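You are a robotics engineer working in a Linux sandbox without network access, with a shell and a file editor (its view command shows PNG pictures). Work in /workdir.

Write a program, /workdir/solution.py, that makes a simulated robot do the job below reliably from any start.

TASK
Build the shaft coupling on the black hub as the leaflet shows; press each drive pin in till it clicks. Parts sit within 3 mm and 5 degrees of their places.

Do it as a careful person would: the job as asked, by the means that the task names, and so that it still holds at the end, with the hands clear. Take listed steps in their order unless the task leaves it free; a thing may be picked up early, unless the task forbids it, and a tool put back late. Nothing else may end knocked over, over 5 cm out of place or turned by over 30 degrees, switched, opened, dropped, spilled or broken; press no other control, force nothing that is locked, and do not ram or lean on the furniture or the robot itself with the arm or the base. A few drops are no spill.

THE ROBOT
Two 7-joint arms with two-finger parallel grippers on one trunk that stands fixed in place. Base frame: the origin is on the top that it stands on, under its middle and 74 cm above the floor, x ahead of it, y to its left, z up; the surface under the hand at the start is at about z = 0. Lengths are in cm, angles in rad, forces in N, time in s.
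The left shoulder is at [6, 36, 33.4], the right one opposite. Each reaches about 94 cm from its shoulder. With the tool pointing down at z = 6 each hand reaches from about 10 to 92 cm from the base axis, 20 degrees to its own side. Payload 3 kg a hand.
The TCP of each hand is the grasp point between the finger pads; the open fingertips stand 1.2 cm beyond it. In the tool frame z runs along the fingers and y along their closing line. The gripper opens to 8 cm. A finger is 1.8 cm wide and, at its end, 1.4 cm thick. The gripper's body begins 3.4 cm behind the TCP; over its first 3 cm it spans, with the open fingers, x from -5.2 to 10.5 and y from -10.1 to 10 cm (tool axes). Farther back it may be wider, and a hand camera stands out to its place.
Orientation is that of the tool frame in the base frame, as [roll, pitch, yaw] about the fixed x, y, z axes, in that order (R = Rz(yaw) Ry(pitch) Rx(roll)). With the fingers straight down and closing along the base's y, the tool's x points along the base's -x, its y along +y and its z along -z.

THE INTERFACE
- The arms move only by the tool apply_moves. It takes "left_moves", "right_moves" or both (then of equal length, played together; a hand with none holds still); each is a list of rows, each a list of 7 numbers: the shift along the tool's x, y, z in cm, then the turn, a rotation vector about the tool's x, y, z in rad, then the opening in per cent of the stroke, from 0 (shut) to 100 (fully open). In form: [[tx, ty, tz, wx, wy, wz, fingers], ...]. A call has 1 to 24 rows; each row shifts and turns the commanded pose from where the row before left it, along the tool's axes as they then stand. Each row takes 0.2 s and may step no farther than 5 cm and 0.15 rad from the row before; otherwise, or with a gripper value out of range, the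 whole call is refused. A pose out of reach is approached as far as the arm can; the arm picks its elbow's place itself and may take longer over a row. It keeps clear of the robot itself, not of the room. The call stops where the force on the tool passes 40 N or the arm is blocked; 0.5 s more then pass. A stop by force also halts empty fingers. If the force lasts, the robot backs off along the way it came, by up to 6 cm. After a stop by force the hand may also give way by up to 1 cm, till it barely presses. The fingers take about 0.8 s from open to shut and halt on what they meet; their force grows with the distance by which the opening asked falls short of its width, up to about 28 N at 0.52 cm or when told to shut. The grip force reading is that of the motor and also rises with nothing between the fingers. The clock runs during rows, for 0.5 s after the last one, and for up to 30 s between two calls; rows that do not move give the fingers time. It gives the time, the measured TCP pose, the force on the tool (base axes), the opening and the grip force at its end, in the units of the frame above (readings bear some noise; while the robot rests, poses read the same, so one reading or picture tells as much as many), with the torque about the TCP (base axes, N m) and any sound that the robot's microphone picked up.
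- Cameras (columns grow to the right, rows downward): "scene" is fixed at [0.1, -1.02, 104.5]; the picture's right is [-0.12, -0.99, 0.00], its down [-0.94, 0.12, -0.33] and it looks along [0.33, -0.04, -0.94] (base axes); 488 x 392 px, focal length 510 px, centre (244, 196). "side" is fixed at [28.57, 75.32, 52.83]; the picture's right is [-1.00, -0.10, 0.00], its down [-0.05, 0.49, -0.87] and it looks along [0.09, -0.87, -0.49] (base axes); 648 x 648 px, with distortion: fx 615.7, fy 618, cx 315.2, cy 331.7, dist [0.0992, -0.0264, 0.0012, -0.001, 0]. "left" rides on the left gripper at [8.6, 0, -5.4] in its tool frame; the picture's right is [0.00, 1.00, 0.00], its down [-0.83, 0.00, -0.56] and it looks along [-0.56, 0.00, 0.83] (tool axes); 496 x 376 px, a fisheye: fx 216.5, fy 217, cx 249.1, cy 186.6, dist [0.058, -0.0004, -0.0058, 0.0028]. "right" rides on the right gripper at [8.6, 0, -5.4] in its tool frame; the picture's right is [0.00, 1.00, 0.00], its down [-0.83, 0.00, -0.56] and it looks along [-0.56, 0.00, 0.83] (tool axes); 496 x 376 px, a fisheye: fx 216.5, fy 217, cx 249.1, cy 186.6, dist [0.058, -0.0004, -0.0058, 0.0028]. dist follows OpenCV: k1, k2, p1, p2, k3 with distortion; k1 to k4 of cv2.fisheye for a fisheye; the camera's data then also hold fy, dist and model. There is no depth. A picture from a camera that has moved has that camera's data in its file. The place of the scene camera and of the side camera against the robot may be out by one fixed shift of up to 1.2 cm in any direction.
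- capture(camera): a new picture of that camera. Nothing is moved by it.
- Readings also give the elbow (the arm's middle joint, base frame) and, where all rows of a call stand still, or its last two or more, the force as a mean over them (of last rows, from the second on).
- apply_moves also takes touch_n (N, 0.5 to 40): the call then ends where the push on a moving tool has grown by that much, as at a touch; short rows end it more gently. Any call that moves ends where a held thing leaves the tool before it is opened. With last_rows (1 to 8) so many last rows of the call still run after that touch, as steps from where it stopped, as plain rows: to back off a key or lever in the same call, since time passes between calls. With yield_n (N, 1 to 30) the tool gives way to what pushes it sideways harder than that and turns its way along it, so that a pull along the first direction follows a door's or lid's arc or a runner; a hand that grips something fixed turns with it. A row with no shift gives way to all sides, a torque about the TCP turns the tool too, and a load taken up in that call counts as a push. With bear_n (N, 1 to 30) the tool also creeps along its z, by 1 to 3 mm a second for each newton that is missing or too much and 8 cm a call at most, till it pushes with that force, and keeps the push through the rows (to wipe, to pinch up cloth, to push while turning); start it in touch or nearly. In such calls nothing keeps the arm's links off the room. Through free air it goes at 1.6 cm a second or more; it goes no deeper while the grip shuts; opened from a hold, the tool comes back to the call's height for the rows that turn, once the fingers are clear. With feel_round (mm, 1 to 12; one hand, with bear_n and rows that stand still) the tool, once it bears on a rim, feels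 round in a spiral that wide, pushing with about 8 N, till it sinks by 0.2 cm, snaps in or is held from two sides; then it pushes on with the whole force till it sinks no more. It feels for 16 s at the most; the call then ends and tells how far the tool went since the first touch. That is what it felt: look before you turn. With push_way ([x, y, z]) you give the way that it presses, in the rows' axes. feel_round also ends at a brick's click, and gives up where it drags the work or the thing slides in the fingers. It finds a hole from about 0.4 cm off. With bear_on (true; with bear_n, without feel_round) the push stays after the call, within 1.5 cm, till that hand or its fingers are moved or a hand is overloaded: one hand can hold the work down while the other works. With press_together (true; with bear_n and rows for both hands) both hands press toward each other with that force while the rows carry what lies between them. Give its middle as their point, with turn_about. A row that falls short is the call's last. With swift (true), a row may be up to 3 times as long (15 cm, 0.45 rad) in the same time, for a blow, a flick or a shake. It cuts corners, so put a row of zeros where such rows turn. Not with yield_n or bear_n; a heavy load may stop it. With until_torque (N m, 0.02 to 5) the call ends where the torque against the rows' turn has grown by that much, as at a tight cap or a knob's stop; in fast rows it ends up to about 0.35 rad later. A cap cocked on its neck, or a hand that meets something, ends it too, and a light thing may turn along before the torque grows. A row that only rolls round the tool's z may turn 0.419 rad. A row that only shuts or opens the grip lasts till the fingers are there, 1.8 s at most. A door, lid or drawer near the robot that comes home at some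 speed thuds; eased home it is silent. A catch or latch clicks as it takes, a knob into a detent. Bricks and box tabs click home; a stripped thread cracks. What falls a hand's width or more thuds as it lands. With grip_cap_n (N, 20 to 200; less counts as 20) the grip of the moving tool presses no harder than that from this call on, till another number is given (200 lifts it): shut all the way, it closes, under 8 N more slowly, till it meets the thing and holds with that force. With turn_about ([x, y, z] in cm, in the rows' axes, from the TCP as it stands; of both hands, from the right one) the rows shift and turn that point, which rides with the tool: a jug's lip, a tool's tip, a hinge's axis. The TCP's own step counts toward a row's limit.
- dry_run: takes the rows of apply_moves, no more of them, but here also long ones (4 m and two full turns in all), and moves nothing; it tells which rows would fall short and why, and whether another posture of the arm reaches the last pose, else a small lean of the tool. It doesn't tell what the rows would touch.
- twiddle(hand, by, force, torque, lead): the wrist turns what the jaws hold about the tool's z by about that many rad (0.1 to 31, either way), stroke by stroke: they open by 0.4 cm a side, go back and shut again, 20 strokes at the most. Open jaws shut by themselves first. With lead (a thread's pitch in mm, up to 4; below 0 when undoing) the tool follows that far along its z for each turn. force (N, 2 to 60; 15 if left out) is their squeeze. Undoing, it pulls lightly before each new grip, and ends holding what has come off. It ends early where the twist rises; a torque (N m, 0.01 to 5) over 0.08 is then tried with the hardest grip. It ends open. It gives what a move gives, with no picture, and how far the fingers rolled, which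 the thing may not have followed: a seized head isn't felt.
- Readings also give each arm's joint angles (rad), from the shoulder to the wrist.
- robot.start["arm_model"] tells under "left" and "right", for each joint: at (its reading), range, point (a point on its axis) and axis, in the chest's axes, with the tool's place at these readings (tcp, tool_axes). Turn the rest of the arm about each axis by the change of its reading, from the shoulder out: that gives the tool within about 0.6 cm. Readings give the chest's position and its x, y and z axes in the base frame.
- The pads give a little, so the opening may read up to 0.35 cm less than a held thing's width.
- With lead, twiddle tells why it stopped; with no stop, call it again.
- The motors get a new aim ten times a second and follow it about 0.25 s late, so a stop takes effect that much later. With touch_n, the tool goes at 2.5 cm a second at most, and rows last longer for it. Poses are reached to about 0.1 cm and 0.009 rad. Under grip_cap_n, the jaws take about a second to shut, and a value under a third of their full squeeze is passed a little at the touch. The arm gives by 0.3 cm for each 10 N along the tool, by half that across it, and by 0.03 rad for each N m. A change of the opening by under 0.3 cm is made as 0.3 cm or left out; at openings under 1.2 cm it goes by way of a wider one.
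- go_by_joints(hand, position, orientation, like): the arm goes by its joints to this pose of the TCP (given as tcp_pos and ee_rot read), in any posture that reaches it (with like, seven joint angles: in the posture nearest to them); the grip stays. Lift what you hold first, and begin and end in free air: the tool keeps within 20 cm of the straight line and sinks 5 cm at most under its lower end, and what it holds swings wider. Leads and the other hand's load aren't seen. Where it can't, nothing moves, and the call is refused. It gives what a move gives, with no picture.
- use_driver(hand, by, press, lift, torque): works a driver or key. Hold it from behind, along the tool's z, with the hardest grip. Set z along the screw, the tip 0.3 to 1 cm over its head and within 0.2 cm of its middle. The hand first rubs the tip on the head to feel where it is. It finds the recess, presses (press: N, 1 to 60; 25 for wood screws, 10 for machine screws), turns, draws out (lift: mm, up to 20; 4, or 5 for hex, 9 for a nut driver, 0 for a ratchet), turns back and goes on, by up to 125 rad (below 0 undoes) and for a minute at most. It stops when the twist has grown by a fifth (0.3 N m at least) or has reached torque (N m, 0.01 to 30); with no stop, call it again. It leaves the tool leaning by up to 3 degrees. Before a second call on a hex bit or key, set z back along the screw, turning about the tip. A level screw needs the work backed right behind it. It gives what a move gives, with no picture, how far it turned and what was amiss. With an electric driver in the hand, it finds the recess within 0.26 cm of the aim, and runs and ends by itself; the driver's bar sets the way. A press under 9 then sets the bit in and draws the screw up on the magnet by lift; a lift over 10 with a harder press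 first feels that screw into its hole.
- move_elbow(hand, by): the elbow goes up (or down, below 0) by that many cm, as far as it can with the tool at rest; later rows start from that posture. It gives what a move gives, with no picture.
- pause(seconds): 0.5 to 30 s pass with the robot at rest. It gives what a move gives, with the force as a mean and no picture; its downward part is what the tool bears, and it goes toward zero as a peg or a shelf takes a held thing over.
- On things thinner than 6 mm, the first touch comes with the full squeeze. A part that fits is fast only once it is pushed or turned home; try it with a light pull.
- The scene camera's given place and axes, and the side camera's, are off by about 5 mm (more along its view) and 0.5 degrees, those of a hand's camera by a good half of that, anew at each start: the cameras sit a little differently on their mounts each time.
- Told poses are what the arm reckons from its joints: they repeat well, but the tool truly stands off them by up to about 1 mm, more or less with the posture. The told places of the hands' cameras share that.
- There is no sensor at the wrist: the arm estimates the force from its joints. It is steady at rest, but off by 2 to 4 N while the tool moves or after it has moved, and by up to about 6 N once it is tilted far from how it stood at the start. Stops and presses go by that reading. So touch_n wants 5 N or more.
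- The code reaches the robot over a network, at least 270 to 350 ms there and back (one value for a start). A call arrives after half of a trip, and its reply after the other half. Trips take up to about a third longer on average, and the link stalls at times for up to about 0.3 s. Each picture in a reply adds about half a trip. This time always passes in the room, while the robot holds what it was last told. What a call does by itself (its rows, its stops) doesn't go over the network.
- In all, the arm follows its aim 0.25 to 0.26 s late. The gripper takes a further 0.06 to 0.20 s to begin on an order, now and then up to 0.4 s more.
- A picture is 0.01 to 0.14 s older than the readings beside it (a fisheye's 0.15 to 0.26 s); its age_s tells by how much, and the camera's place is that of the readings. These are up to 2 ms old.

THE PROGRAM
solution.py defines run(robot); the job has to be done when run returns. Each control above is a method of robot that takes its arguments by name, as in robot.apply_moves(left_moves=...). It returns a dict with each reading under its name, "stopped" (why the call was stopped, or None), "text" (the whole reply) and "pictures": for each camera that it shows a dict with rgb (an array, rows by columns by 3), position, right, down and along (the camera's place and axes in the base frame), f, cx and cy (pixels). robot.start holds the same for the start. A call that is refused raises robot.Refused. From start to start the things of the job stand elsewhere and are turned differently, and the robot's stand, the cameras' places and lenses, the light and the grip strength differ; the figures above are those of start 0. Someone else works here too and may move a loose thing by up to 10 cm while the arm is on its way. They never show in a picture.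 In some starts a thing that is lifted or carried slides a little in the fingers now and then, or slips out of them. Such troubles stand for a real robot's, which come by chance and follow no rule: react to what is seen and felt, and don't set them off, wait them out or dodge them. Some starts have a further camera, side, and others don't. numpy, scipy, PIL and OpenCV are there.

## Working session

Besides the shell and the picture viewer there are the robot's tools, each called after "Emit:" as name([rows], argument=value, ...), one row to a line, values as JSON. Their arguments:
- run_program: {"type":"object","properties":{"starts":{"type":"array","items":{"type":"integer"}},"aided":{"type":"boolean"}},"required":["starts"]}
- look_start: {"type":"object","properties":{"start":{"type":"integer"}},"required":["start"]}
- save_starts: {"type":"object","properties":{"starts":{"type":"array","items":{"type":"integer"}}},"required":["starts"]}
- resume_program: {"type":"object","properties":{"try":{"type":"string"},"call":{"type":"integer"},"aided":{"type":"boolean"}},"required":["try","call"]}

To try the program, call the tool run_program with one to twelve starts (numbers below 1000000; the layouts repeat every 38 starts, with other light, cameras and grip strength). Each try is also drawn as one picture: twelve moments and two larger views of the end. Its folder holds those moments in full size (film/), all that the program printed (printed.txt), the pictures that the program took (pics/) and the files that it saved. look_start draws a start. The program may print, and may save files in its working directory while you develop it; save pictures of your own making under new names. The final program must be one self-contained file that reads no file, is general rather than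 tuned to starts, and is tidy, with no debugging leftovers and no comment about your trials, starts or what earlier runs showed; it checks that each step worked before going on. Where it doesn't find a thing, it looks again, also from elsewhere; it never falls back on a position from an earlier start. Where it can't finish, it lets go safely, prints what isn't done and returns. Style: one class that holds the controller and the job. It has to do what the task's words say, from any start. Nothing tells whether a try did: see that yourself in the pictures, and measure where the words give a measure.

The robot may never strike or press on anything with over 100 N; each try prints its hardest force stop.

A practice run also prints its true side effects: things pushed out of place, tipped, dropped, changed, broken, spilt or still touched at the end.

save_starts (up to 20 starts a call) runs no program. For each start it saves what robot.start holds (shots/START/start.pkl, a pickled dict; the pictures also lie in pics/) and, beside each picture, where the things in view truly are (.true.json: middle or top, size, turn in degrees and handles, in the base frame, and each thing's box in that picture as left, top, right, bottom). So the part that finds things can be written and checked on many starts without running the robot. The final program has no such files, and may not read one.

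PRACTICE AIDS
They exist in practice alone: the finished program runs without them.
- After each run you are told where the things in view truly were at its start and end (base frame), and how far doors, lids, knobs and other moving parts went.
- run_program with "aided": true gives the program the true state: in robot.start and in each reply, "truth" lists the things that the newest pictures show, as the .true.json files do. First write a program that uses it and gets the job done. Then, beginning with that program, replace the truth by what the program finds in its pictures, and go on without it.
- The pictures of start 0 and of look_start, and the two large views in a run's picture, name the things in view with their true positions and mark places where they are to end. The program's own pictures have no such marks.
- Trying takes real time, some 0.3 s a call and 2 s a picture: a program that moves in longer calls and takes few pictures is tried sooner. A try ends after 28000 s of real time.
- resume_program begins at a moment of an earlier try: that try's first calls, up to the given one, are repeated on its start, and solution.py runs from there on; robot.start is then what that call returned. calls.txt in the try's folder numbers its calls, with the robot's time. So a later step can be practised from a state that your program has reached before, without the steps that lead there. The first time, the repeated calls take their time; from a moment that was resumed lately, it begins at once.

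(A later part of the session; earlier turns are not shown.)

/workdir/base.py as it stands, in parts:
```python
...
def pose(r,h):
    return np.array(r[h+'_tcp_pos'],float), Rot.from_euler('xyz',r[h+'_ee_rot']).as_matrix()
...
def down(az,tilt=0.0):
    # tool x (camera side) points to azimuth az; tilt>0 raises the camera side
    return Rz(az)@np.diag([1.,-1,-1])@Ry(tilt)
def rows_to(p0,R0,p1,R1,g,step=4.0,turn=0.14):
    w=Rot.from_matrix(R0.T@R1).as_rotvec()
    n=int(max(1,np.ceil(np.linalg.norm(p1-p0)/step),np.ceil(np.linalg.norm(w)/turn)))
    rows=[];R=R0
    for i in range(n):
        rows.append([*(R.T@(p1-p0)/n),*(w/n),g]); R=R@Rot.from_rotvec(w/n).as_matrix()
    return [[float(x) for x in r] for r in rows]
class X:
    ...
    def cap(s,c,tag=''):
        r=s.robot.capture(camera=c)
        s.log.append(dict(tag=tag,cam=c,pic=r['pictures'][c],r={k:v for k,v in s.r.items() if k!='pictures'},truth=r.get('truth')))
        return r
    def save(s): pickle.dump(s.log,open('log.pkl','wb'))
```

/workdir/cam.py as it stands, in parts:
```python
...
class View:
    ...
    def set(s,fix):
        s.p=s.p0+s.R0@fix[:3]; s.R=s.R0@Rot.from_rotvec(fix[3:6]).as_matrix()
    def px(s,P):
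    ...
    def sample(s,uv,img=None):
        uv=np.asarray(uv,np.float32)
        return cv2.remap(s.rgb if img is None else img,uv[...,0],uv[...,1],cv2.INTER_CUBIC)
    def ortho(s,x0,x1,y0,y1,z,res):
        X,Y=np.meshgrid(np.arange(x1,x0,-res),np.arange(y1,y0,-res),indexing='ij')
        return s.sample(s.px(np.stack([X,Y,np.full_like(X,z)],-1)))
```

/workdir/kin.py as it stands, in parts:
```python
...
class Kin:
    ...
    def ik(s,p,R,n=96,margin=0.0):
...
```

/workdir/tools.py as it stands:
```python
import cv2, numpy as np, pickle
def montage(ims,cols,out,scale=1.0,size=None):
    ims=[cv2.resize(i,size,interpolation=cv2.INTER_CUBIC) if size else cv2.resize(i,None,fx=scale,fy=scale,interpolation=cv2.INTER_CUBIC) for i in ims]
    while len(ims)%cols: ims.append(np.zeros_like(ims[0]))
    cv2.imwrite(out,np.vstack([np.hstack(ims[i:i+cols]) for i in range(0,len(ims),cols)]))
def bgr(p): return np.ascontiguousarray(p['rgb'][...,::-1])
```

View /workdir/v/a.png

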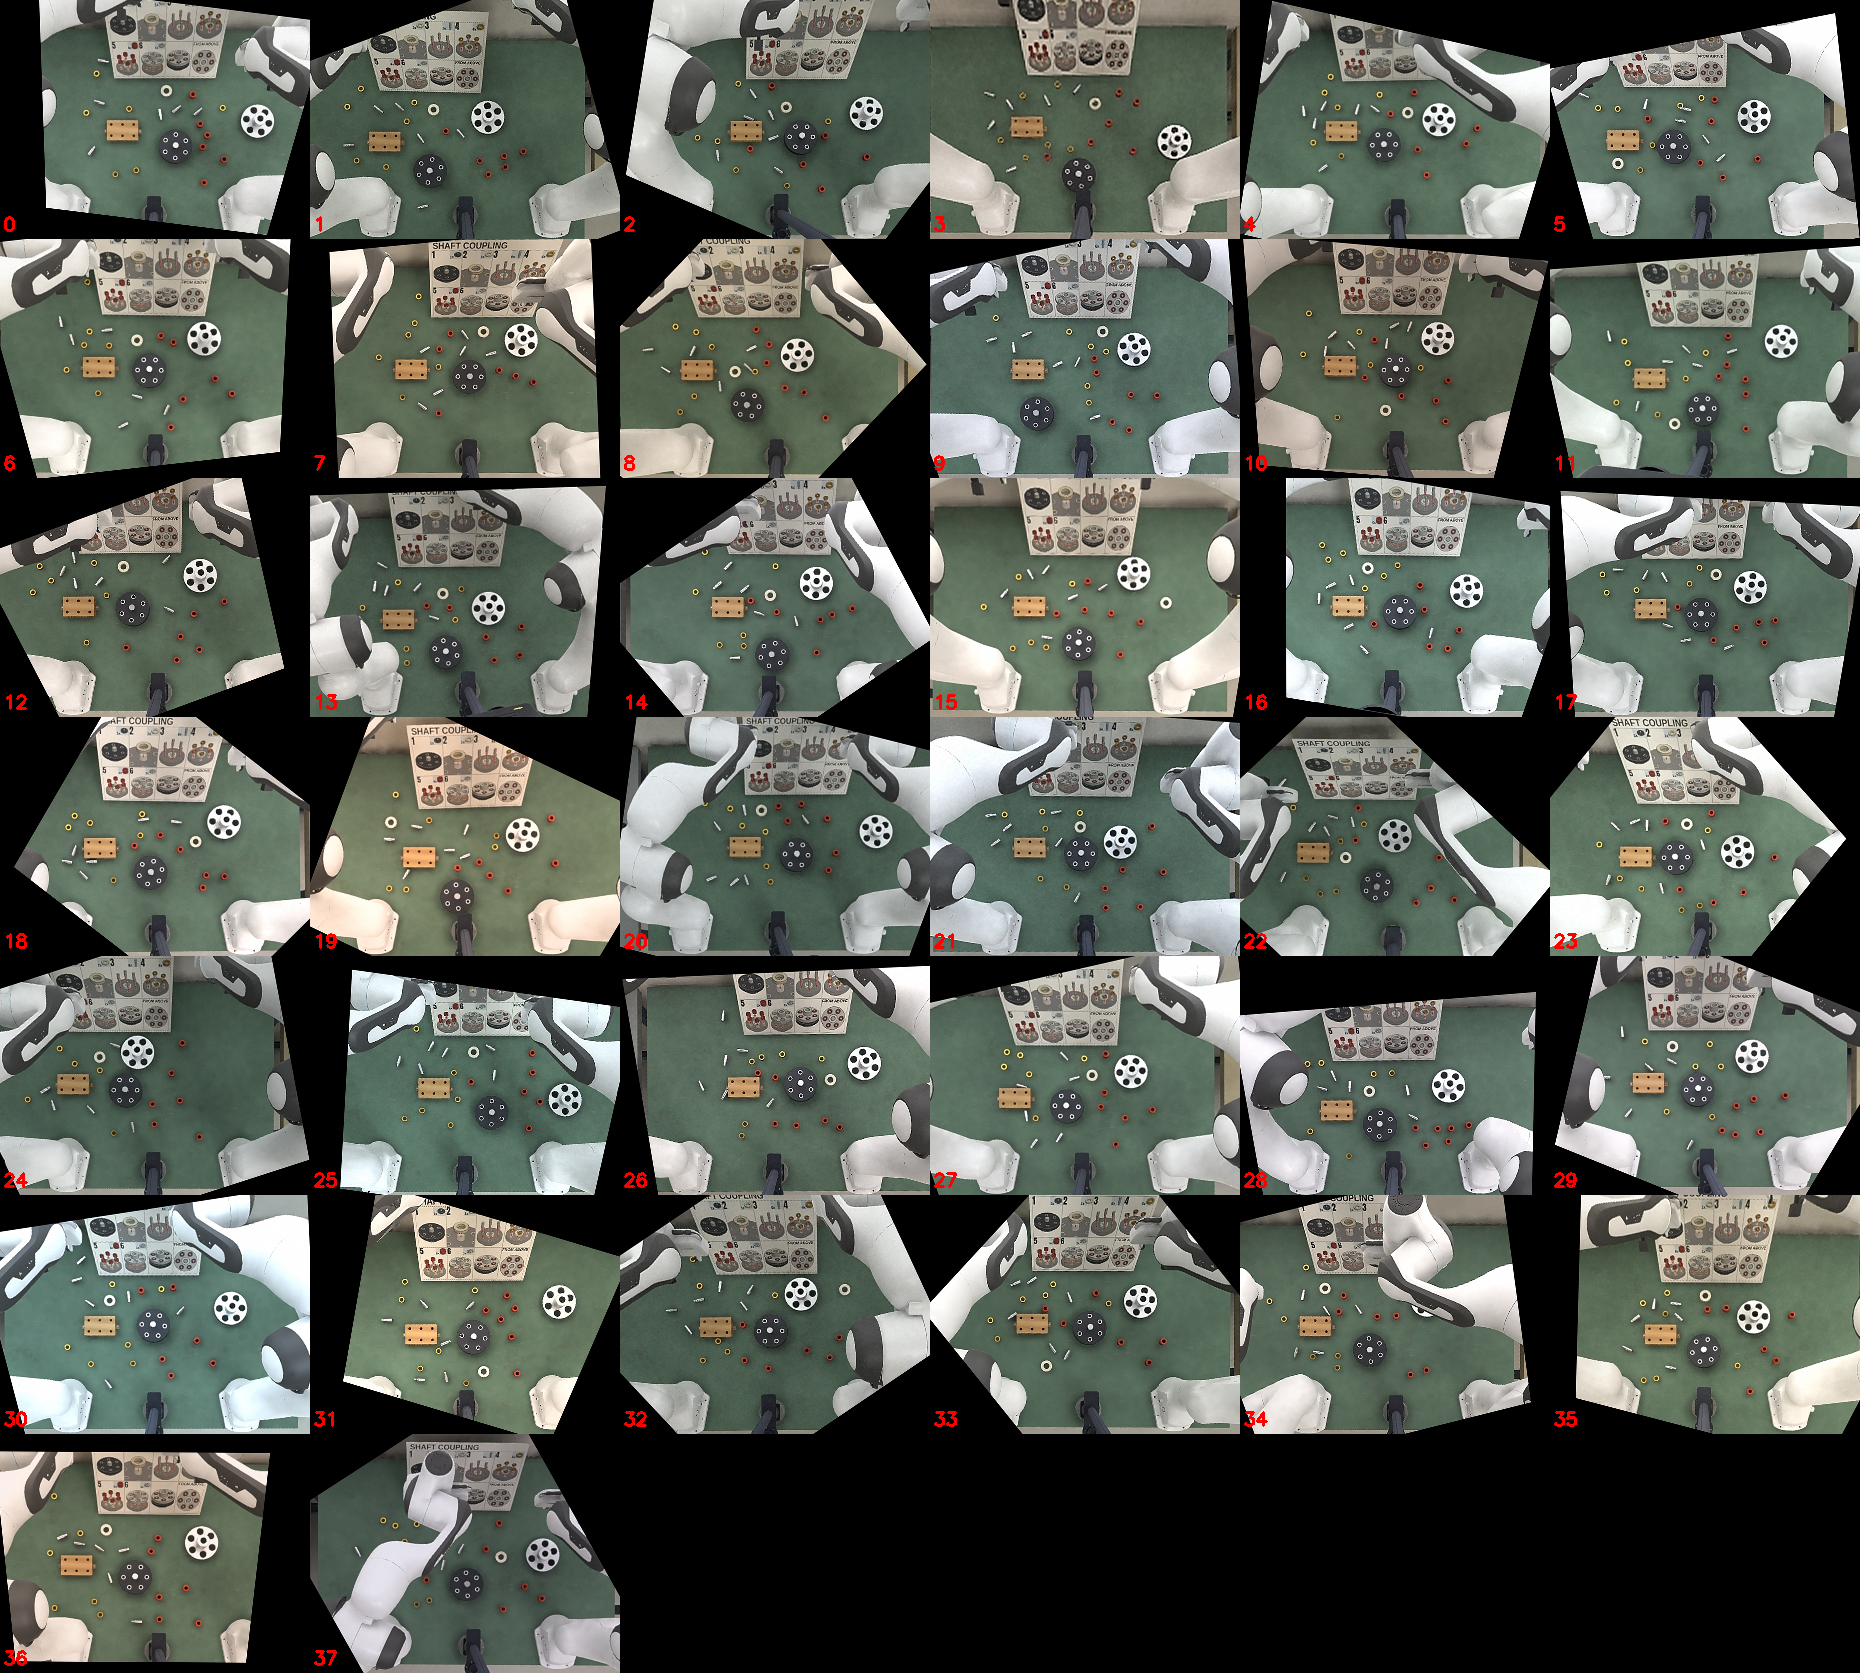

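```bash
cd /workdir; cat > meas.py <<'E'
from cam import *; from tools import *
from scipy.optimize import least_squares
np.set_printoptions(precision=3,suppress=True,linewidth=150)
def circ(c,r,n=36,a0=0,a1=2*np.pi):
    t=np.linspace(a0,a1,n,endpoint=False); e=np.stack([np.cos(t),np.sin(t),0*t],-1)
    return np.asarray(c)+r*e, np.cross([0,0,1],e), e
def search(v,P,T,N,w,reach):
    u=v.px(P); t=v.px(P+0.02*T)-u; n=np.stack([t[:,1],-t[:,0]],-1); n/=np.linalg.norm(n,axis=1)[:,None]
    n*=np.sign(((v.px(P+0.02*N)-u)*n).sum(1))[:,None]
    s=np.arange(-reach-0.75,reach+0.76,0.25)
    prof=v.sample(u[:,None]+s[None,:,None]*n[:,None])@np.asarray(w,np.float32)
    g=prof[:,4:]-prof[:,:-4]; s=s[2:-2]
    i=g[:,1:-1].argmax(1)+1; k=np.arange(len(i)); a,b,c=g[k,i-1],g[k,i],g[k,i+1]
    d=s[i]+0.25*np.clip(0.5*(a-c)/np.minimum(a-2*b+c,-1e-6),-1,1)
    ok=(b>6)&(u[:,0]>5)&(u[:,0]<490)&(u[:,1]>5)&(u[:,1]<370)
    return u+d[:,None]*n,n,ok
def fit(views,model,x,prior=None,reaches=(6,4,2,1.5,1.5),draw=None):
    x=np.array(x,float)
    for reach in reaches:
        M=model(x); obs=[search(views[i],*c,w,reach) for i,c,w in M]
        def res(x):
            r=[(((views[i].px(c[0])-o[0])*o[1]).sum(1))[o[2]] for (i,c,w),o in zip(model(x),obs)]
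            return np.concatenate(r+([prior(x)] if prior else []))
        sol=least_squares(res,x,loss='cauchy',f_scale=reach/4); x=sol.x
    print('rms',np.sqrt(np.mean(sol.fun**2)),'med',np.median(np.abs(sol.fun)),len(sol.fun))
    return x
G=np.ones(3)/3
if __name__=='__main__':
  L={l['tag']:l for l in pickle.load(open('runs/003_start0/log.pkl','rb'))}
  V={t:View(L[t]['pic']) for t in L}
  def hub(x):
    for v in V.values(): v.set(x[:6])
    M=[]
    for t,ks in (('hub1',range(6)),('hub2',range(6)),('block',[0,3,4,5]),('shut',[3,4,5]),('pin1',[3,4])):
        for k in ks:
            a=x[8]+k*np.pi/3; c=[x[6]+x[9]*np.cos(a),x[7]+x[9]*np.sin(a),x[10]]
            M.append((t,circ(c,x[11],20),-G)); M.append((t,circ(c,x[12],20),G))
        if t[:3]=='hub': M.append((t,circ([x[6],x[7],x[10]],x[13],60),[0,1,0])); M.append((t,circ([x[6],x[7],x[14]],x[15],30),-G))
    return M
  x=fit(V,hub,[0,0,0,0,0,0,27.9,-8.6,np.radians(179),4.6,3.6,0.88,0.6,6.8,5.4,1.1],lambda x:x[:6]/[.3,.3,.3,.005,.005,.005])
  print(x); fix=x[:6]; np.save('fix3.npy',fix)
  def ring(t,c0,ro,ri,z,wo,wi):
    x=fit(V,lambda x:[(k,circ([x[0],x[1],z],x[2]),wo) for k in t]+[(k,circ([x[0],x[1],z],x[3]),wi) for k in t],[*c0,ro,ri]); print(t,x)
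  ring(['collar'],[44.2,10.5],1.2,.75,.8,[-1,0,0.5],[1,0,-.5])
  ring(['leaf2'],[51.7,-5],2.3,1.2,.9,-G,G)
  ring(['leaf2'],[49.8,-15.9],1.3,.75,2,[-1,0.5,0],[1,-.5,0])
  ims=[V['pin1'].ortho(38.3,45.3,-6.,1.,0.7,0.01),V['hub2'].ortho(29.,36.,-12.1,-5.1,x[10],0.01),V['block'].ortho(26.,42.,5.,21.,3.0,16/700),V['collar'].ortho(26.,42.,5.,21.,3.0,16/700)]
  ims=[i.clip(0,255).astype(np.uint8)[:700,:700,::-1].copy() for i in ims]
  for im in ims[:2]:
    for k in range(0,700,50): im[k,::4]=(0,0,255); im[::4,k]=(0,0,255)
  montage(ims,2,'v/a.png',0.8)
  def drv(x):
    for v in V.values(): v.set(x[:6])
    M=[]
    for t,ks in (('driven',range(6)),('driven2',range(6))):
        for k in ks:
            a=x[8]+k*np.pi/3; c=[x[6]+x[9]*np.cos(a),x[7]+x[9]*np.sin(a),x[10]]
            M.append((t,circ(c,x[11],20),G))
        M.append((t,circ([x[6],x[7],x[10]],6.8,60),-G)); M.append((t,circ([x[6],x[7],4.6],x[12],30),G)); 
    return M
  x=fit(V,drv,[0,0,0,0,0,0,38.9,-42.5,np.radians(-101),4.6,1.8,1.45,1.2],lambda x:x[:6]/[.3,.3,.3,.005,.005,.005]);print(x)
E
python3 meas.py
```

```text
rms 0.32123190235013993 med 0.19881903844749607 1000
[-0.007  0.12   0.044 -0.006  0.005 -0.003 27.955 -8.587  3.12   4.706  3.782  0.863  0.6    6.763  5.154  1.199]
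rms 0.25919903803998207 med 0.18373713464015384 72
['collar'] [44.179 10.434  1.19   0.724]
rms 0.17355485555927555 med 0.12095344667463914 72
['leaf2'] [51.725 -5.05   2.289  1.218]
rms 0.3932992896955653 med 0.27128386807898675 72
['leaf2'] [ 49.818 -15.831   1.29    0.732]
rms 0.6401991767942369 med 0.28017179338361453 404
[  0.011   0.21   -0.074   0.015   0.006   0.     38.624 -42.408  -1.754   4.69    1.734   1.378   1.251]
```

View /workdir/v/a.png

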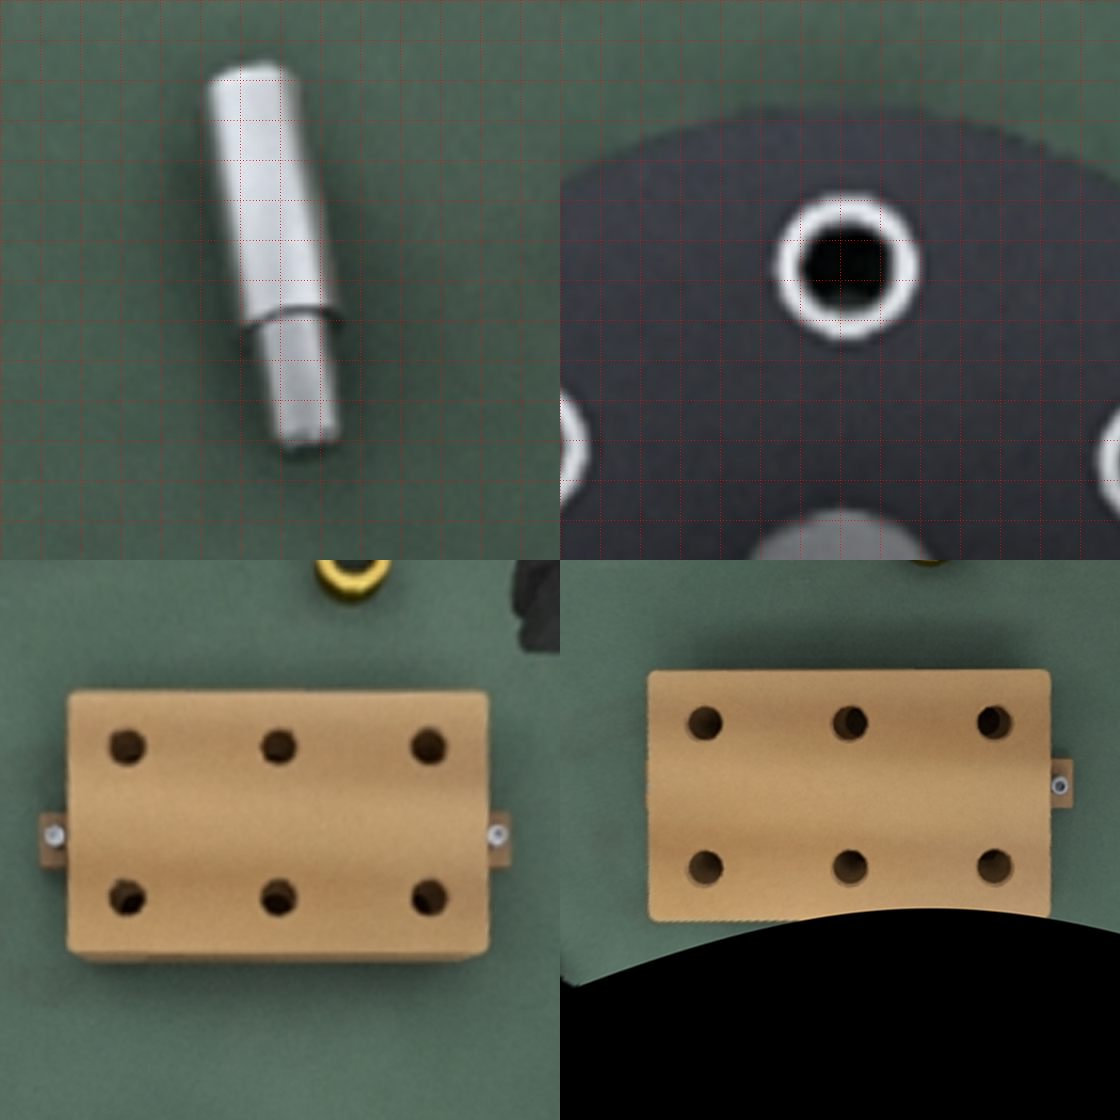

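```bash
cd /workdir; cat > base2.py <<'E'
pi=np.pi
class Y(X):
    def __init__(s,robot):
        X.__init__(s,robot); s.K={h:Kin(robot.start,h) for h in ('left','right')} if 'arm_model' in robot.start else None
        s.cmd={h:pose(s.r,h) for h in ('left','right')}
    def show(s,h,tag=''):
        q,Q=pose(s.r,h); p,R=s.cmd[h]
        ex=[l for l in s.r['text'].split('\n') if not l.startswith(('left_','right_','chest','time','left joints','right joints','stops so'))]
        print(tag,h[0],np.round(q,2),'err',np.round(q-p,2),np.round(Rot.from_matrix(Q@R.T).as_rotvec(),3),'F',s.r[h+'_contact_force'],'w',s.r[h+'_width'],s.r[h+'_grip_force'],'t',s.r['time_s'],ex)
    def go(s,h,p,R=None,g=None,step=4.0,hold=0,tag='',**k):
        if g is not None: s.g[h]=g
        R=s.cmd[h][1] if R is None else R; p=np.array(p,float)
        rows=rows_to(*s.cmd[h],p,R,s.g[h],step)+[[0,0,0,0,0,0,s.g[h]]]*hold
        s.cmd[h]=(p,R)
        for i in range(0,len(rows),24):
            s.r=s.robot.apply_moves(**{h+'_moves':rows[i:i+24]},**k)
            if s.r['stopped']: break
        s.show(h,tag)
        if s.r['stopped'] or 'bear_n' in k: s.cmd[h]=pose(s.r,h)
        return s.r
    def by(s,h,d,**k): return s.go(h,s.cmd[h][0]+np.array(d,float),**k)
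    def gj(s,h,p,R):
        q0=np.array(s.r[h+'_joint angles'])
        Q=s.K[h].ik(np.array(p,float),R,200,0.15); c=(np.abs(Q-q0)**2).sum(1)+2*Q[:,2]**2; q=Q[c.argmin()]
        s.r=s.robot.go_by_joints(hand=h,position=[float(v) for v in p],orientation=[float(v) for v in Rot.from_matrix(R).as_euler('xyz')],like=[float(v) for v in q])
        s.cmd[h]=(np.array(p,float),R); s.show(h,'gj'); print(np.round(q,2),s.r[h+'_joint angles'])
E
cat base.py kin.py base2.py > solution.py; cat >> solution.py <<'E'
def run(robot):
    x=Y(robot); h='left'
    x.go(h,[45,10,28],down(pi),g=35)
    a=np.radians(10); t=np.radians(25)
    d=-np.array([np.cos(a),np.sin(a),0])
    c=np.array([41.8,-2.5,0.7]); tcp=c-d*(2.25-0.9); tcp[2]=1.57
    R=down(a,-t)
    x.gj(h,tcp+[-3,0,14],R)
    x.go(h,tcp+[0,0,5]); x.cap(h,'above')
    for i in range(4): x.by(h,[0.03,0,0],tag='small')
    for i in range(4): x.by(h,[-0.03,0,0],tag='small')
    x.by(h,[0,0,0],hold=5)
    x.go(h,tcp+[0,0,0.5]); x.go(h,tcp,step=0.2); x.cap(h,'at')
    x.by(h,[0,0,0],g=0,hold=2); x.cap(h,'shut')
    off=R.T@(c+2.25*d-pose(x.r,h)[0]); print('tip in tool',off)
    x.by(h,[0,0,3],step=1.5); x.cap(h,'lift')
    x.by(h,[-2,0,10])
    hole=np.array([27.95,-8.59,3.8])+4.7*np.array([np.cos(3.12-2*pi/3),np.sin(3.12-2*pi/3),0])
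    R2=down(np.radians(235),pi/2-t)
    p=hole-R2@off
    x.gj(h,p+[0,0,10],R2)
    x.go(h,p+[0,0,2]); x.cap(h,'h2')
    x.go(h,p+[0,0,0.4],step=0.5); x.cap(h,'h04'); x.cap('side','side')
    for i in range(24):
        x.by(h,[0,0,-0.1],hold=2,tag='in %.1f'%(0.3-0.1*i))
        if x.r[h+'_contact_force'][2]>32 or x.r['stopped']: break
    x.cap(h,'in'); x.cap('side','side2')
    x.by(h,[0,0,0],g=35,hold=2); x.by(h,[0,0,5]); x.cap(h,'out'); x.cap('side','side3')
    x.save()
E
```

```text
(no output)
```

Emit:
run_program(starts=[0], aided=true)

```text
start 0: the program ran to its end; ended at 81 s after 57 calls; force stops 0; side effects: none; picture: runs/005_start0/film.png
truly, at the start (base frame, cm): driving hub middle [27.9, -8.6, 2.7], turned 179.0 degrees; brass collar middle [58.8, 23.9, 0.4], turned -175.0 degrees; rubber buffer middle [33.0, -21.9, 1.0], turned 19.0 degrees; brass collar middle [18.8, 7.5, 0.4], turned -16.0 degrees; rubber buffer middle [49.8, -15.9, 1.0], turned -127.0 degrees; brass collar middle [44.7, -28.4, 0.4], turned 44.0 degrees; rubber buffer middle [28.2, -20.0, 1.0], turned -169.0 degrees; brass collar middle [44.2, 10.5, 0.4], turned -134.0 degrees; rubber buffer middle [13.5, -20.5, 1.0], turned -105.0 degrees; brass collar middle [42.5, 28.2, 0.4], turned 177.0 degrees; rubber buffer middle [23.1, -28.8, 1.0], turned 177.0 degrees; brass collar middle [17.1, 16.1, 0.4], turned 65.0 degrees; rubber buffer middle [37.7, -18.9, 1.0], turned 92.0 degrees; nylon spacer middle [51.7, -5.0, 0.5], turned 2.0 degrees; driven hub middle [38.9, -42.5, 2.3], turned -101.0 degrees; drive pin middle [41.8, -2.5, 0.7], turned -170.0 degrees
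truly, at the end (base frame, cm): driving hub middle [27.9, -8.6, 2.7], turned 179.0 degrees; brass collar middle [58.8, 23.9, 0.4], turned -175.0 degrees; rubber buffer middle [33.0, -21.9, 1.0], turned 19.0 degrees; brass collar middle [18.8, 7.5, 0.4], turned -16.0 degrees; rubber buffer middle [49.8, -15.9, 1.0], turned -127.0 degrees; brass collar middle [44.7, -28.4, 0.4], turned 44.0 degrees; rubber buffer middle [28.2, -20.0, 1.0], turned -169.0 degrees; brass collar middle [44.2, 10.5, 0.4], turned -134.0 degrees; rubber buffer middle [13.5, -20.5, 1.0], turned -105.0 degrees; brass collar middle [42.5, 28.2, 0.4], turned 177.0 degrees; rubber buffer middle [23.1, -28.8, 1.0], turned 177.0 degrees; brass collar middle [17.1, 16.1, 0.4], turned 65.0 degrees; rubber buffer middle [37.7, -18.9, 1.0], turned 92.0 degrees; nylon spacer middle [51.7, -5.0, 0.5], turned 2.0 degrees; driven hub middle [38.9, -42.5, 2.3], turned -101.0 degrees; drive pin middle [30.4, -4.6, 4.6], turned 60.0 degrees
2.5, -0.3, 1.5] w 1.26 28.5 t 47.3 []
in -0.2 l [30.92 -3.86  7.2 ] err [-0.   -0.01 -0.01] [-0.001  0.001  0.002] F [1.6, 0.3, 2.1] w 1.26 28.4 t 48.7 []
in -0.3 l [30.92 -3.84  7.18] err [-0.    0.01  0.07] [-0.003  0.002 -0.001] F [1.3, 1.1, 4.7] w 1.26 28.2 t 50.2 []
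in -0.4 l [30.89 -3.81  7.07] err [-0.03  0.04  0.06] [-0.003  0.003  0.   ] F [1.9, 1.0, 1.8] w 1.26 28.1 t 51.6 []
in -0.5 l [30.87 -3.8   6.99] err [-0.05  0.05  0.08] [-0.003  0.002 -0.001] F [2.1, 0.3, 2.6] w 1.26 27.8 t 53.1 []
in -0.6 l [30.89 -3.81  6.92] err [-0.03  0.04  0.11] [-0.003  0.005 -0.001] F [1.1, 1.0, 3.7] w 1.26 28.1 t 54.5 []
in -0.7 l [30.88 -3.81  6.89] err [-0.04  0.04  0.18] [-0.003  0.002 -0.001] F [2.0, 0.2, 4.6] w 1.26 27.5 t 56.0 []
in -0.8 l [30.89 -3.83  6.75] err [-0.03  0.02  0.14] [-0.003  0.002 -0.001] F [1.6, -0.8, 4.3] w 1.26 28.0 t 57.5 []
in -0.9 l [30.89 -3.82  6.61] err [-0.03  0.03  0.1 ] [-0.003  0.001  0.001] F [1.8, -0.2, 4.5] w 1.26 28.2 t 58.9 []
in -1.0 l [30.9  -3.82  6.55] err [-0.02  0.03  0.14] [-0.003  0.002 -0.001] F [2.2, 0.3, 4.3] w 1.26 28.0 t 60.4 []
in -1.1 l [30.91 -3.82  6.45] err [-0.01  0.03  0.14] [-0.003  0.005 -0.001] F [-0.7, 0.7, 6.6] w 1.26 27.9 t 61.9 []
in -1.2 l [30.9  -3.82  6.4 ] err [-0.02  0.03  0.19] [-0.004  0.003  0.   ] F [0.9, 1.1, 8.1] w 1.26 28.0 t 63.3 []
in -1.3 l [30.89 -3.82  6.39] err [-0.03  0.03  0.28] [-0.004  0.003  0.   ] F [1.4, 0.1, 8.1] w 1.26 28.4 t 64.8 []
in -1.4 l [30.89 -3.81  6.29] err [-0.03  0.04  0.28] [-0.005  0.004 -0.001] F [1.1, 1.3, 10.6] w 1.26 27.8 t 66.2 []
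in -1.5 l [30.9  -3.81  6.25] err [-0.02  0.04  0.34] [-0.005  0.004 -0.001] F [0.8, 1.6, 13.0] w 1.26 27.9 t 67.8 []
in -1.6 l [30.92 -3.8   6.1 ] err [-0.    0.05  0.29] [-0.005  0.004 -0.001] F [0.7, 0.7, 11.0] w 1.26 27.6 t 69.2 []
in -1.7 l [30.92 -3.81  6.04] err [-0.    0.04  0.33] [-0.005  0.004 -0.001] F [0.7, 1.1, 11.2] w 1.26 27.9 t 70.7 []
in -1.8 l [30.9  -3.8   5.85] err [-0.02  0.05  0.24] [-0.005  0.004 -0.002] F [1.7, 1.0, 10.1] w 1.26 27.3 t 72.1 ['heard: snap']
in -1.9 l [30.9  -3.8   5.84] err [-0.02  0.05  0.33] [-0.005  0.004 -0.001] F [1.1, 1.8, 13.4] w 1.26 28.0 t 73.6 []
in -2.0 l [30.9  -3.8   5.84] err [-0.02  0.05  0.43] [-0.006  0.003  0.   ] F [0.7, 2.2, 17.2] w 1.26 28.6 t 75.0 []
 l [30.9  -3.8   5.84] err [-0.02  0.05  0.43] [-0.006  0.003 -0.002] F [3.5, -0.3, 2.6] w 2.77 0.1 t 78.2 []
 l [30.92 -3.77 10.5 ] err [-0.    0.08  0.09] [0.005 0.001 0.001] F [3.8, 0.1, 0.7] w 2.77 0.1 t 79.4 []
```

```bash
cd /workdir; head -32 runs/005_start0/printed.txt | cut -c1-160;  python3 -c "
from tools import *
L={l['tag']:l for l in pickle.load(open('runs/005_start0/log.pkl','rb'))}
montage([bgr(L[t]['pic'])[140:376,130:366] for t in ['above','at','shut','lift','h2','h04','in','out']]+[bgr(L[t]['pic'])[240:400,270:430] for t in ['side','side2','side3']],4,'v/a.png',size=(420,420))
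"
```

```text
 l [44.99 10.   28.02] err [-0.01  0.    0.02] [ 0.001 -0.001  0.002] F [-0.7, -0.7, 0.6] w 2.79 0.2 t 2.0 []
gj l [40.18 -2.27 15.53] err [ 0.05 -0.   -0.04] [ 0.001 -0.    -0.001] F [0.6, -1.0, 1.4] w 2.79 0.0 t 7.1 []
[ 0.51  0.3   0.24  2.15  0.33  1.   -2.44] [0.527, 0.304, 0.22, 2.145, 0.333, 0.998, -2.443]
 l [43.18 -2.28  6.6 ] err [ 0.05 -0.01  0.03] [ 0.001  0.002 -0.001] F [1.0, -0.8, 2.3] w 2.79 0.0 t 8.5 []
small l [43.15 -2.26  6.58] err [-0.01  0.01  0.01] [ 0.    -0.    -0.001] F [0.7, -0.6, 1.9] w 2.79 0.1 t 10.1 []
small l [43.15 -2.26  6.58] err [-0.04  0.01  0.01] [ 0.    -0.    -0.001] F [0.7, -0.6, 2.0] w 2.79 0.1 t 11.3 []
small l [43.26 -2.24  6.6 ] err [0.04 0.03 0.03] [ 0.    -0.    -0.001] F [0.5, -0.2, 2.4] w 2.79 0.1 t 12.3 []
small l [43.26 -2.25  6.6 ] err [0.01 0.02 0.03] [ 0.    -0.    -0.001] F [0.6, -0.1, 2.3] w 2.79 0.0 t 13.5 []
small l [43.26 -2.25  6.6 ] err [0.04 0.02 0.03] [ 0.    -0.    -0.001] F [0.7, -0.1, 2.3] w 2.79 0.0 t 14.5 []
small l [43.26 -2.25  6.6 ] err [0.07 0.02 0.03] [ 0.    -0.    -0.001] F [0.5, -0.2, 2.4] w 2.79 0.0 t 15.6 []
small l [43.11 -2.26  6.58] err [-0.05  0.01  0.01] [ 0.    -0.    -0.001] F [0.5, 0.0, 2.4] w 2.79 0.0 t 16.7 []
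small l [43.12 -2.26  6.58] err [-0.01  0.01  0.01] [ 0.    -0.    -0.001] F [0.5, -0.1, 2.5] w 2.79 0.1 t 17.7 []
 l [43.12 -2.26  6.58] err [-0.01  0.01  0.01] [ 0.    -0.    -0.001] F [0.4, 0.0, 2.5] w 2.79 0.0 t 19.8 []
 l [43.16 -2.27  2.1 ] err [ 0.03 -0.    0.03] [ 0.     0.002 -0.001] F [0.2, -0.6, 4.0] w 2.79 0.0 t 21.1 []
 l [43.15 -2.24  1.62] err [0.02 0.03 0.05] [-0.    -0.     0.001] F [-1.3, 0.3, 1.9] w 2.79 0.0 t 22.5 []
 l [43.14 -2.24  1.6 ] err [0.01 0.03 0.03] [-0.    -0.     0.001] F [-1.2, 0.3, 1.8] w 1.26 28.4 t 24.9 []
tip in tool [-2.89575672  0.02336146  2.34335366]
 l [43.12 -2.27  4.59] err [-0.01 -0.    0.02] [-0.    -0.     0.002] F [0.5, -0.1, 0.8] w 1.26 28.0 t 26.8 []
 l [41.15 -2.22 14.54] err [ 0.02  0.05 -0.03] [ 0.001 -0.     0.001] F [0.6, -0.7, 1.4] w 1.26 27.8 t 28.8 []
gj l [30.97 -3.85 17.43] err [ 0.05 -0.    0.02] [-0.002  0.     0.001] F [3.0, -0.8, 2.1] w 1.26 27.4 t 35.4 []
[0.11 0.21 0.58 2.48 1.36 1.06 0.55] [0.119, 0.206, 0.571, 2.484, 1.358, 1.061, 0.55]
 l [30.95 -3.87  9.34] err [ 0.03 -0.02 -0.07] [-0.003  0.001  0.001] F [2.5, 0.6, 2.2] w 1.26 28.2 t 36.6 []
 l [30.97 -3.86  7.76] err [ 0.05 -0.01 -0.05] [-0.002  0.     0.001] F [3.1, 0.3, 0.7] w 1.26 28.4 t 38.9 []
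in 0.3 l [30.94 -3.87  7.66] err [ 0.02 -0.02 -0.05] [-0.002  0.     0.001] F [3.2, -0.6, 0.4] w 1.26 27.7 t 41.4 []
in 0.2 l [30.94 -3.87  7.66] err [ 0.02 -0.02  0.05] [-0.002  0.     0.001] F [3.4, -0.7, 0.4] w 1.26 28.4 t 42.9 []
in 0.1 l [30.96 -3.87  7.53] err [ 0.04 -0.02  0.02] [-0.002  0.     0.001] F [3.2, -0.6, 0.9] w 1.26 27.6 t 44.3 []
in -0.0 l [30.95 -3.86  7.43] err [ 0.03 -0.01  0.02] [-0.002  0.     0.001] F [3.3, -0.4, 1.1] w 1.26 27.6 t 45.8 []
in -0.1 l [30.96 -3.84  7.31] err [ 0.04  0.01 -0.  ] [-0.002  0.     0.001] F [2.5, -0.3, 1.5] w 1.26 28.5 t 47.3 []
in -0.2 l [30.92 -3.86  7.2 ] err [-0.   -0.01 -0.01] [-0.001  0.001  0.002] F [1.6, 0.3, 2.1] w 1.26 28.4 t 48.7 []
in -0.3 l [30.92 -3.84  7.18] err [-0.    0.01  0.07] [-0.003  0.002 -0.001] F [1.3, 1.1, 4.7] w 1.26 28.2 t 50.2 []
in -0.4 l [30.89 -3.81  7.07] err [-0.03  0.04  0.06] [-0.003  0.003  0.   ] F [1.9, 1.0, 1.8] w 1.26 28.1 t 51.6 []
in -0.5 l [30.87 -3.8   6.99] err [-0.05  0.05  0.08] [-0.003  0.002 -0.001] F [2.1, 0.3, 2.6] w 1.26 27.8 t 53.1 []
```

View /workdir/v/a.png

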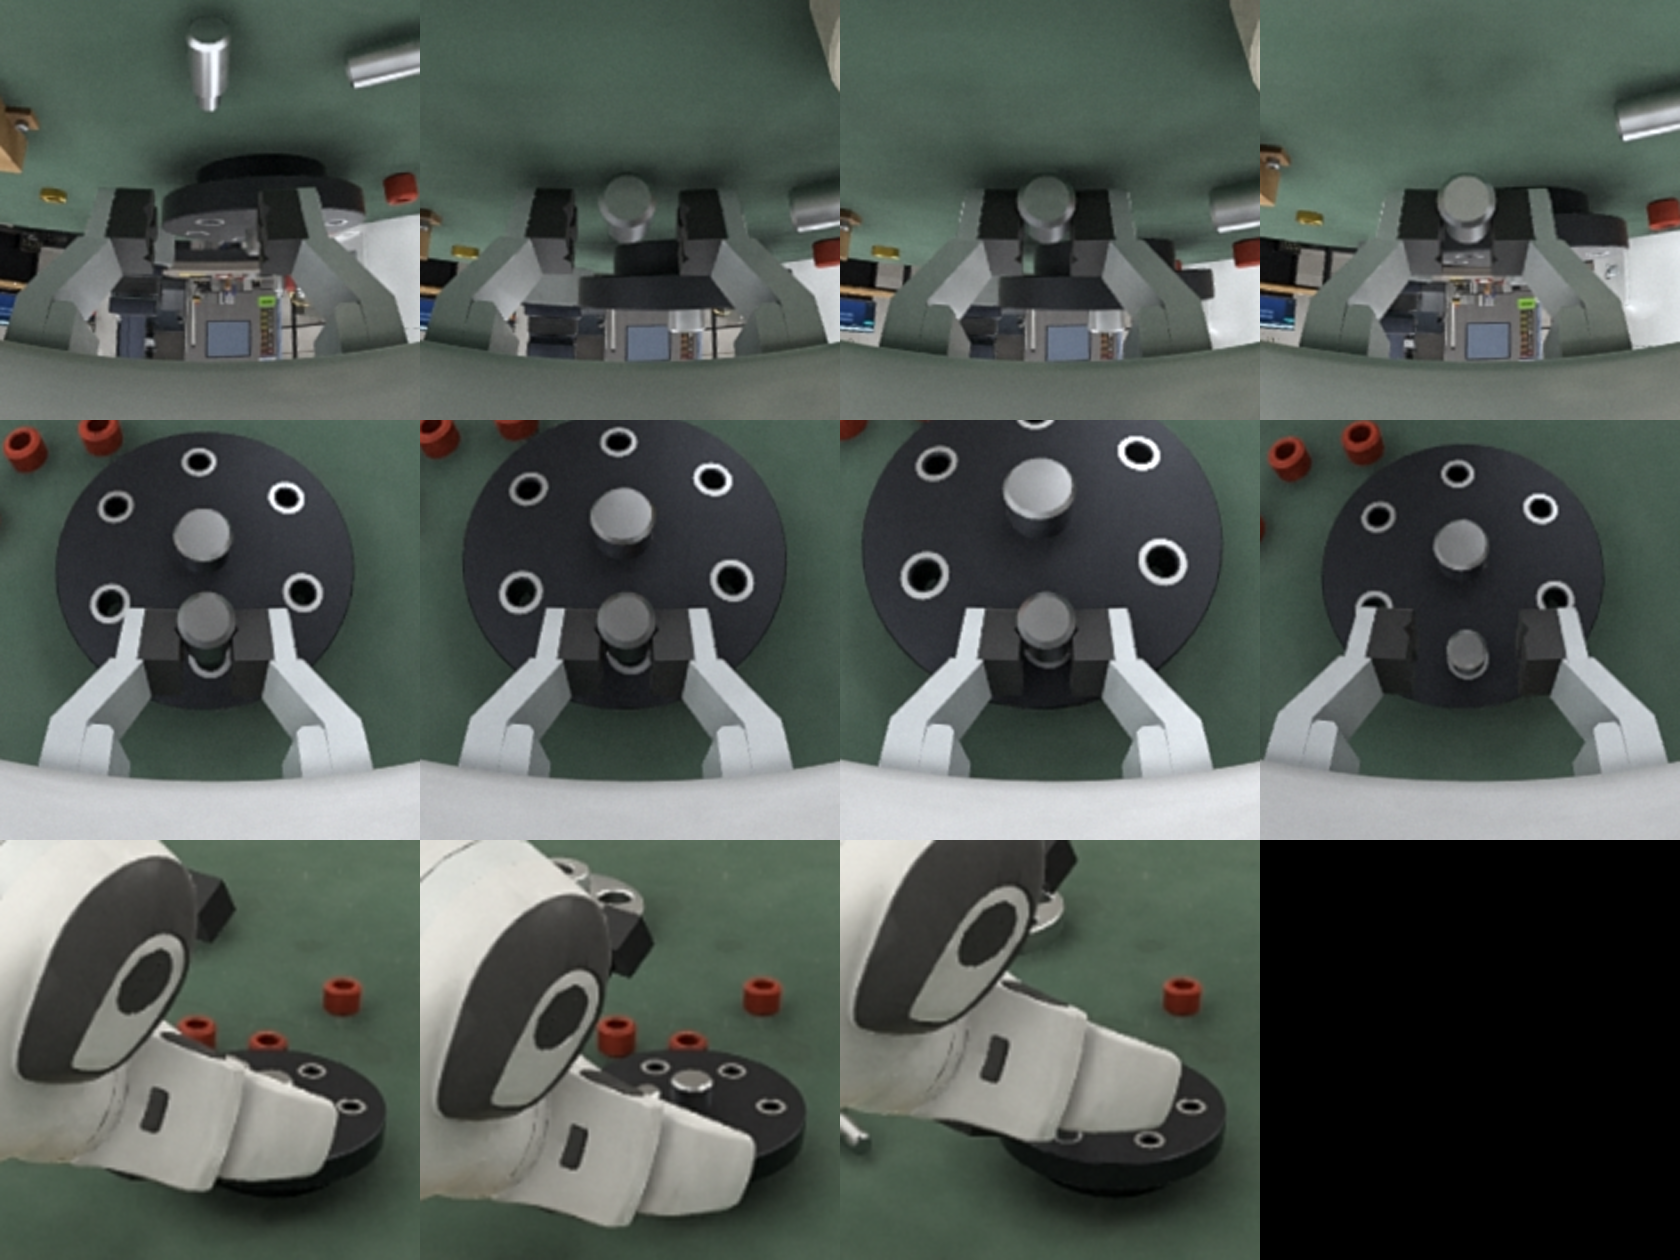

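```bash
cd /workdir; tail -3 runs/005_start0/calls.txt; cat base.py kin.py base2.py > solution.py; cat >> solution.py <<'E'
def run(robot):
    x=Y(robot); h='left'
    st=pickle.load(open('/workdir/shots/0/start.pkl','rb')); x.K={k:Kin(st,k) for k in ('left','right')}
    def tr(n,near):
        r=x.cap(h,n)
        T=[t for t in r['truth'] if t['name']==n]
        if T:
            t=min(T,key=lambda t:np.linalg.norm(np.array(t['centre'])-near)); print('   truth',t['centre'],t['tilt'])
    x.by(h,[0,0,8],g=50)
    pin=np.array([27.95,-8.59,0])+4.7*np.array([np.cos(3.12-2*pi/3),np.sin(3.12-2*pi/3),0])
    R=down(np.radians(239))
    rad=R[:,0]; tan=R[:,1]
    for name,c,zg,g,ztop in (('brass collar',[44.2,10.5,0],1.3,45,6.85),('rubber buffer',[49.8,-15.9,0],2.0,48,6.85),('nylon spacer',[51.7,-5,0],1.3,72,5.4)):
        c=np.array(c,float); Rp=down(pi)
        x.gj(h,c+[0,0,14],Rp); x.go(h,c+[0,0,zg+.5],g=g); x.go(h,c+[0,0,zg],step=.2); x.by(h,[0,0,0],g=0,hold=2); tr(name,c)
        x.by(h,[0,0,12]); tgt=pin if ztop>6 else np.array([27.95,-8.59,0])
        x.gj(h,tgt+[0,0,13],R); x.go(h,tgt+[0,0,ztop+zg+1]); tr(name,tgt)
        for off in (0.25*rad,0.17*rad,0.1*rad,0.17*tan,0*rad):
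            print('OFF',off)
            x.go(h,tgt+off+[0,0,ztop+zg+.3],step=1)
            x.go(h,tgt+off+[0,0,ztop+zg-.3],step=.1,hold=2)
            if x.r[h+'_contact_force'][2]<7: x.go(h,tgt+off+[0,0,ztop+zg-.7],step=.1,hold=2)
            tr(name,tgt)
            x.go(h,tgt+off+[0,0,ztop+zg+.3],step=.5)
        zf=3.8 if name!='rubber buffer' else 4.6
        for z in np.arange(ztop-.4,zf-.31,-0.4 if ztop>6 else -0.3):
            x.go(h,tgt+[0,0,z+zg],step=.15,hold=2,tag='%.2f'%z)
        x.go(h,tgt+[0,0,zf-.15+zg],step=.1,hold=2); x.by(h,[0,0,0],g=g-4,hold=2); x.by(h,[0,0,8]); tr(name,tgt)
    x.save()
E
```

```text
55 79.4 s apply_moves
56 79.8 s capture
57 80.3 s capture
```

Emit:
resume_program(try="005_start0", call=55, aided=true)

```text
start 0: the program ran to its end; ended at 287 s after 132 calls; force stops 1, the hardest at 40 N; side effects: none; picture: runs/006_start0/film.png
truly, at the start (base frame, cm): driving hub middle [27.9, -8.6, 2.7], turned 179.0 degrees; brass collar middle [58.8, 23.9, 0.4], turned -175.0 degrees; rubber buffer middle [33.0, -21.9, 1.0], turned 19.0 degrees; brass collar middle [18.8, 7.5, 0.4], turned -16.0 degrees; rubber buffer middle [49.8, -15.9, 1.0], turned -127.0 degrees; brass collar middle [44.7, -28.4, 0.4], turned 44.0 degrees; rubber buffer middle [28.2, -20.0, 1.0], turned -169.0 degrees; brass collar middle [44.2, 10.5, 0.4], turned -134.0 degrees; rubber buffer middle [13.5, -20.5, 1.0], turned -105.0 degrees; brass collar middle [42.5, 28.2, 0.4], turned 177.0 degrees; rubber buffer middle [23.1, -28.8, 1.0], turned 177.0 degrees; brass collar middle [17.1, 16.1, 0.4], turned 65.0 degrees; rubber buffer middle [37.7, -18.9, 1.0], turned 92.0 degrees; nylon spacer middle [51.7, -5.0,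 0.5], turned 2.0 degrees; driven hub middle [38.9, -42.5, 2.3], turned -101.0 degrees; drive pin middle [41.8, -2.5, 0.7], turned -170.0 degrees
truly, at the end (base frame, cm): driving hub middle [27.9, -8.6, 2.7], turned 179.0 degrees; brass collar middle [58.8, 23.9, 0.4], turned -175.0 degrees; rubber buffer middle [33.0, -21.9, 1.0], turned 19.0 degrees; brass collar middle [18.8, 7.5, 0.4], turned -16.0 degrees; rubber buffer middle [30.4, -4.6, 5.6], turned -70.0 degrees; brass collar middle [44.7, -28.4, 0.4], turned 44.0 degrees; rubber buffer middle [28.2, -20.0, 1.0], turned -169.0 degrees; brass collar middle [30.4, -4.6, 4.2], turned -76.0 degrees; rubber buffer middle [13.5, -20.5, 1.0], turned -105.0 degrees; brass collar middle [42.5, 28.2, 0.4], turned 177.0 degrees; rubber buffer middle [23.1, -28.8, 1.0], turned 177.0 degrees; brass collar middle [17.1, 16.1, 0.4], turned 65.0 degrees; rubber buffer middle [37.7, -18.9, 1.0], turned 92.0 degrees; nylon spacer middle [28.0, -8.6, 4.3], turned 61.0 degrees; driven hub middle [38.9, -42.5, 2.3], turned -101.0 degrees; drive pin middle [30.4, -4.6, 4.6], turned 61.0 degrees
 28.2 t 252.0 []
 l [27.89 -8.66  6.01] err [-0.01  0.02  0.01] [ 0.002  0.001 -0.002] F [0.5, 0.8, 1.6] w 4.51 27.4 t 254.4 []
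   truth [27.9, -8.7, 5.2] 12
 l [27.88 -8.66  6.94] err [-0.02  0.02 -0.06] [ 0.001  0.001 -0.002] F [1.0, -0.6, 1.3] w 4.51 28.4 t 256.2 []
OFF [-0.14571844  0.08755647  0.        ]
 l [27.81 -8.54  7.  ] err [ 0.01 -0.04  0.  ] [ 0.002  0.001 -0.002] F [1.5, -0.4, 1.1] w 4.51 28.1 t 257.2 []
 l [27.85 -8.64  6.51] err [ 0.05 -0.14  0.11] [-0.003 -0.    -0.002] F [1.9, -2.6, 3.0] w 4.51 28.4 t 259.7 []
 l [27.88 -8.63  6.06] err [ 0.08 -0.13  0.06] [-0.001 -0.001 -0.002] F [4.0, -2.6, 1.7] w 4.51 28.4 t 261.9 []
   truth [27.9, -8.6, 5.2] 12
 l [27.79 -8.52  7.  ] err [-0.01 -0.02  0.  ] [ 0.003  0.    -0.002] F [-0.2, 0.0, 1.8] w 4.51 27.9 t 263.7 []
OFF [-0. -0.  0.]
 l [27.98 -8.61  7.  ] err [ 0.03 -0.02  0.  ] [ 0.001  0.001 -0.002] F [-0.1, -0.6, 1.3] w 4.51 27.9 t 264.8 []
 l [27.87 -8.62  6.38] err [-0.08 -0.03 -0.02] [ 0.001  0.001 -0.002] F [-0.6, -3.9, 2.9] w 4.51 28.2 t 267.2 []
 l [27.87 -8.62  5.99] err [-0.08 -0.03 -0.01] [-0.001  0.002 -0.004] F [-0.9, -3.2, 1.7] w 4.51 28.2 t 269.5 []
   truth [27.9, -8.6, 5.2] 12
 l [27.92 -8.58  6.98] err [-0.03  0.01 -0.02] [ 0.003  0.    -0.002] F [0.3, 1.0, 1.7] w 4.51 27.7 t 271.5 []
5.00 l [27.89 -8.63  6.37] err [-0.06 -0.04  0.07] [-0.002  0.001 -0.002] F [-0.6, -2.2, 1.9] w 4.51 27.5 t 273.7 []
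4.70 l [27.9  -8.65  6.02] err [-0.05 -0.06  0.02] [-0.001  0.002 -0.002] F [-2.1, -2.7, 2.2] w 4.51 27.7 t 275.4 []
4.40 l [27.91 -8.65  5.86] err [-0.04 -0.06  0.16] [ 0.001  0.001 -0.   ] F [-1.3, -0.4, 5.0] w 4.51 27.9 t 277.1 []
4.10 l [27.92 -8.64  5.72] err [-0.03 -0.05  0.32] [-0.001  0.002 -0.   ] F [-2.5, 2.3, 11.5] w 4.51 28.2 t 278.7 []
3.80 l [27.93 -8.59  5.18] err [-0.02  0.    0.08] [-0.001  0.002 -0.001] F [-1.7, 0.0, 4.7] w 4.51 27.9 t 280.4 []
3.50 l [27.97 -8.58  5.05] err [0.02 0.01 0.25] [-0.001  0.002 -0.001] F [-1.7, 1.4, 8.2] w 4.51 28.1 t 282.1 []
 l [27.97 -8.58  5.05] err [0.02 0.01 0.1 ] [ 0.     0.001 -0.001] F [-1.6, 0.2, 5.5] w 4.51 27.7 t 283.7 []
 l [27.98 -8.54  5.05] err [0.03 0.05 0.1 ] [ 0.     0.001 -0.001] F [-0.1, -2.0, 1.4] w 5.1 0.0 t 284.8 ['stopped in row 1 (left hand): the force on the tool passed its limit at 40 N (the readings are from after the stop); the commanded pose is now the measured one']
 l [27.98 -8.52 13.06] err [0.   0.02 0.01] [-0.003 -0.001 -0.001] F [0.2, -0.2, 2.1] w 5.42 0.1 t 286.1 []
   truth [28.0, -8.6, 4.3] 0
```

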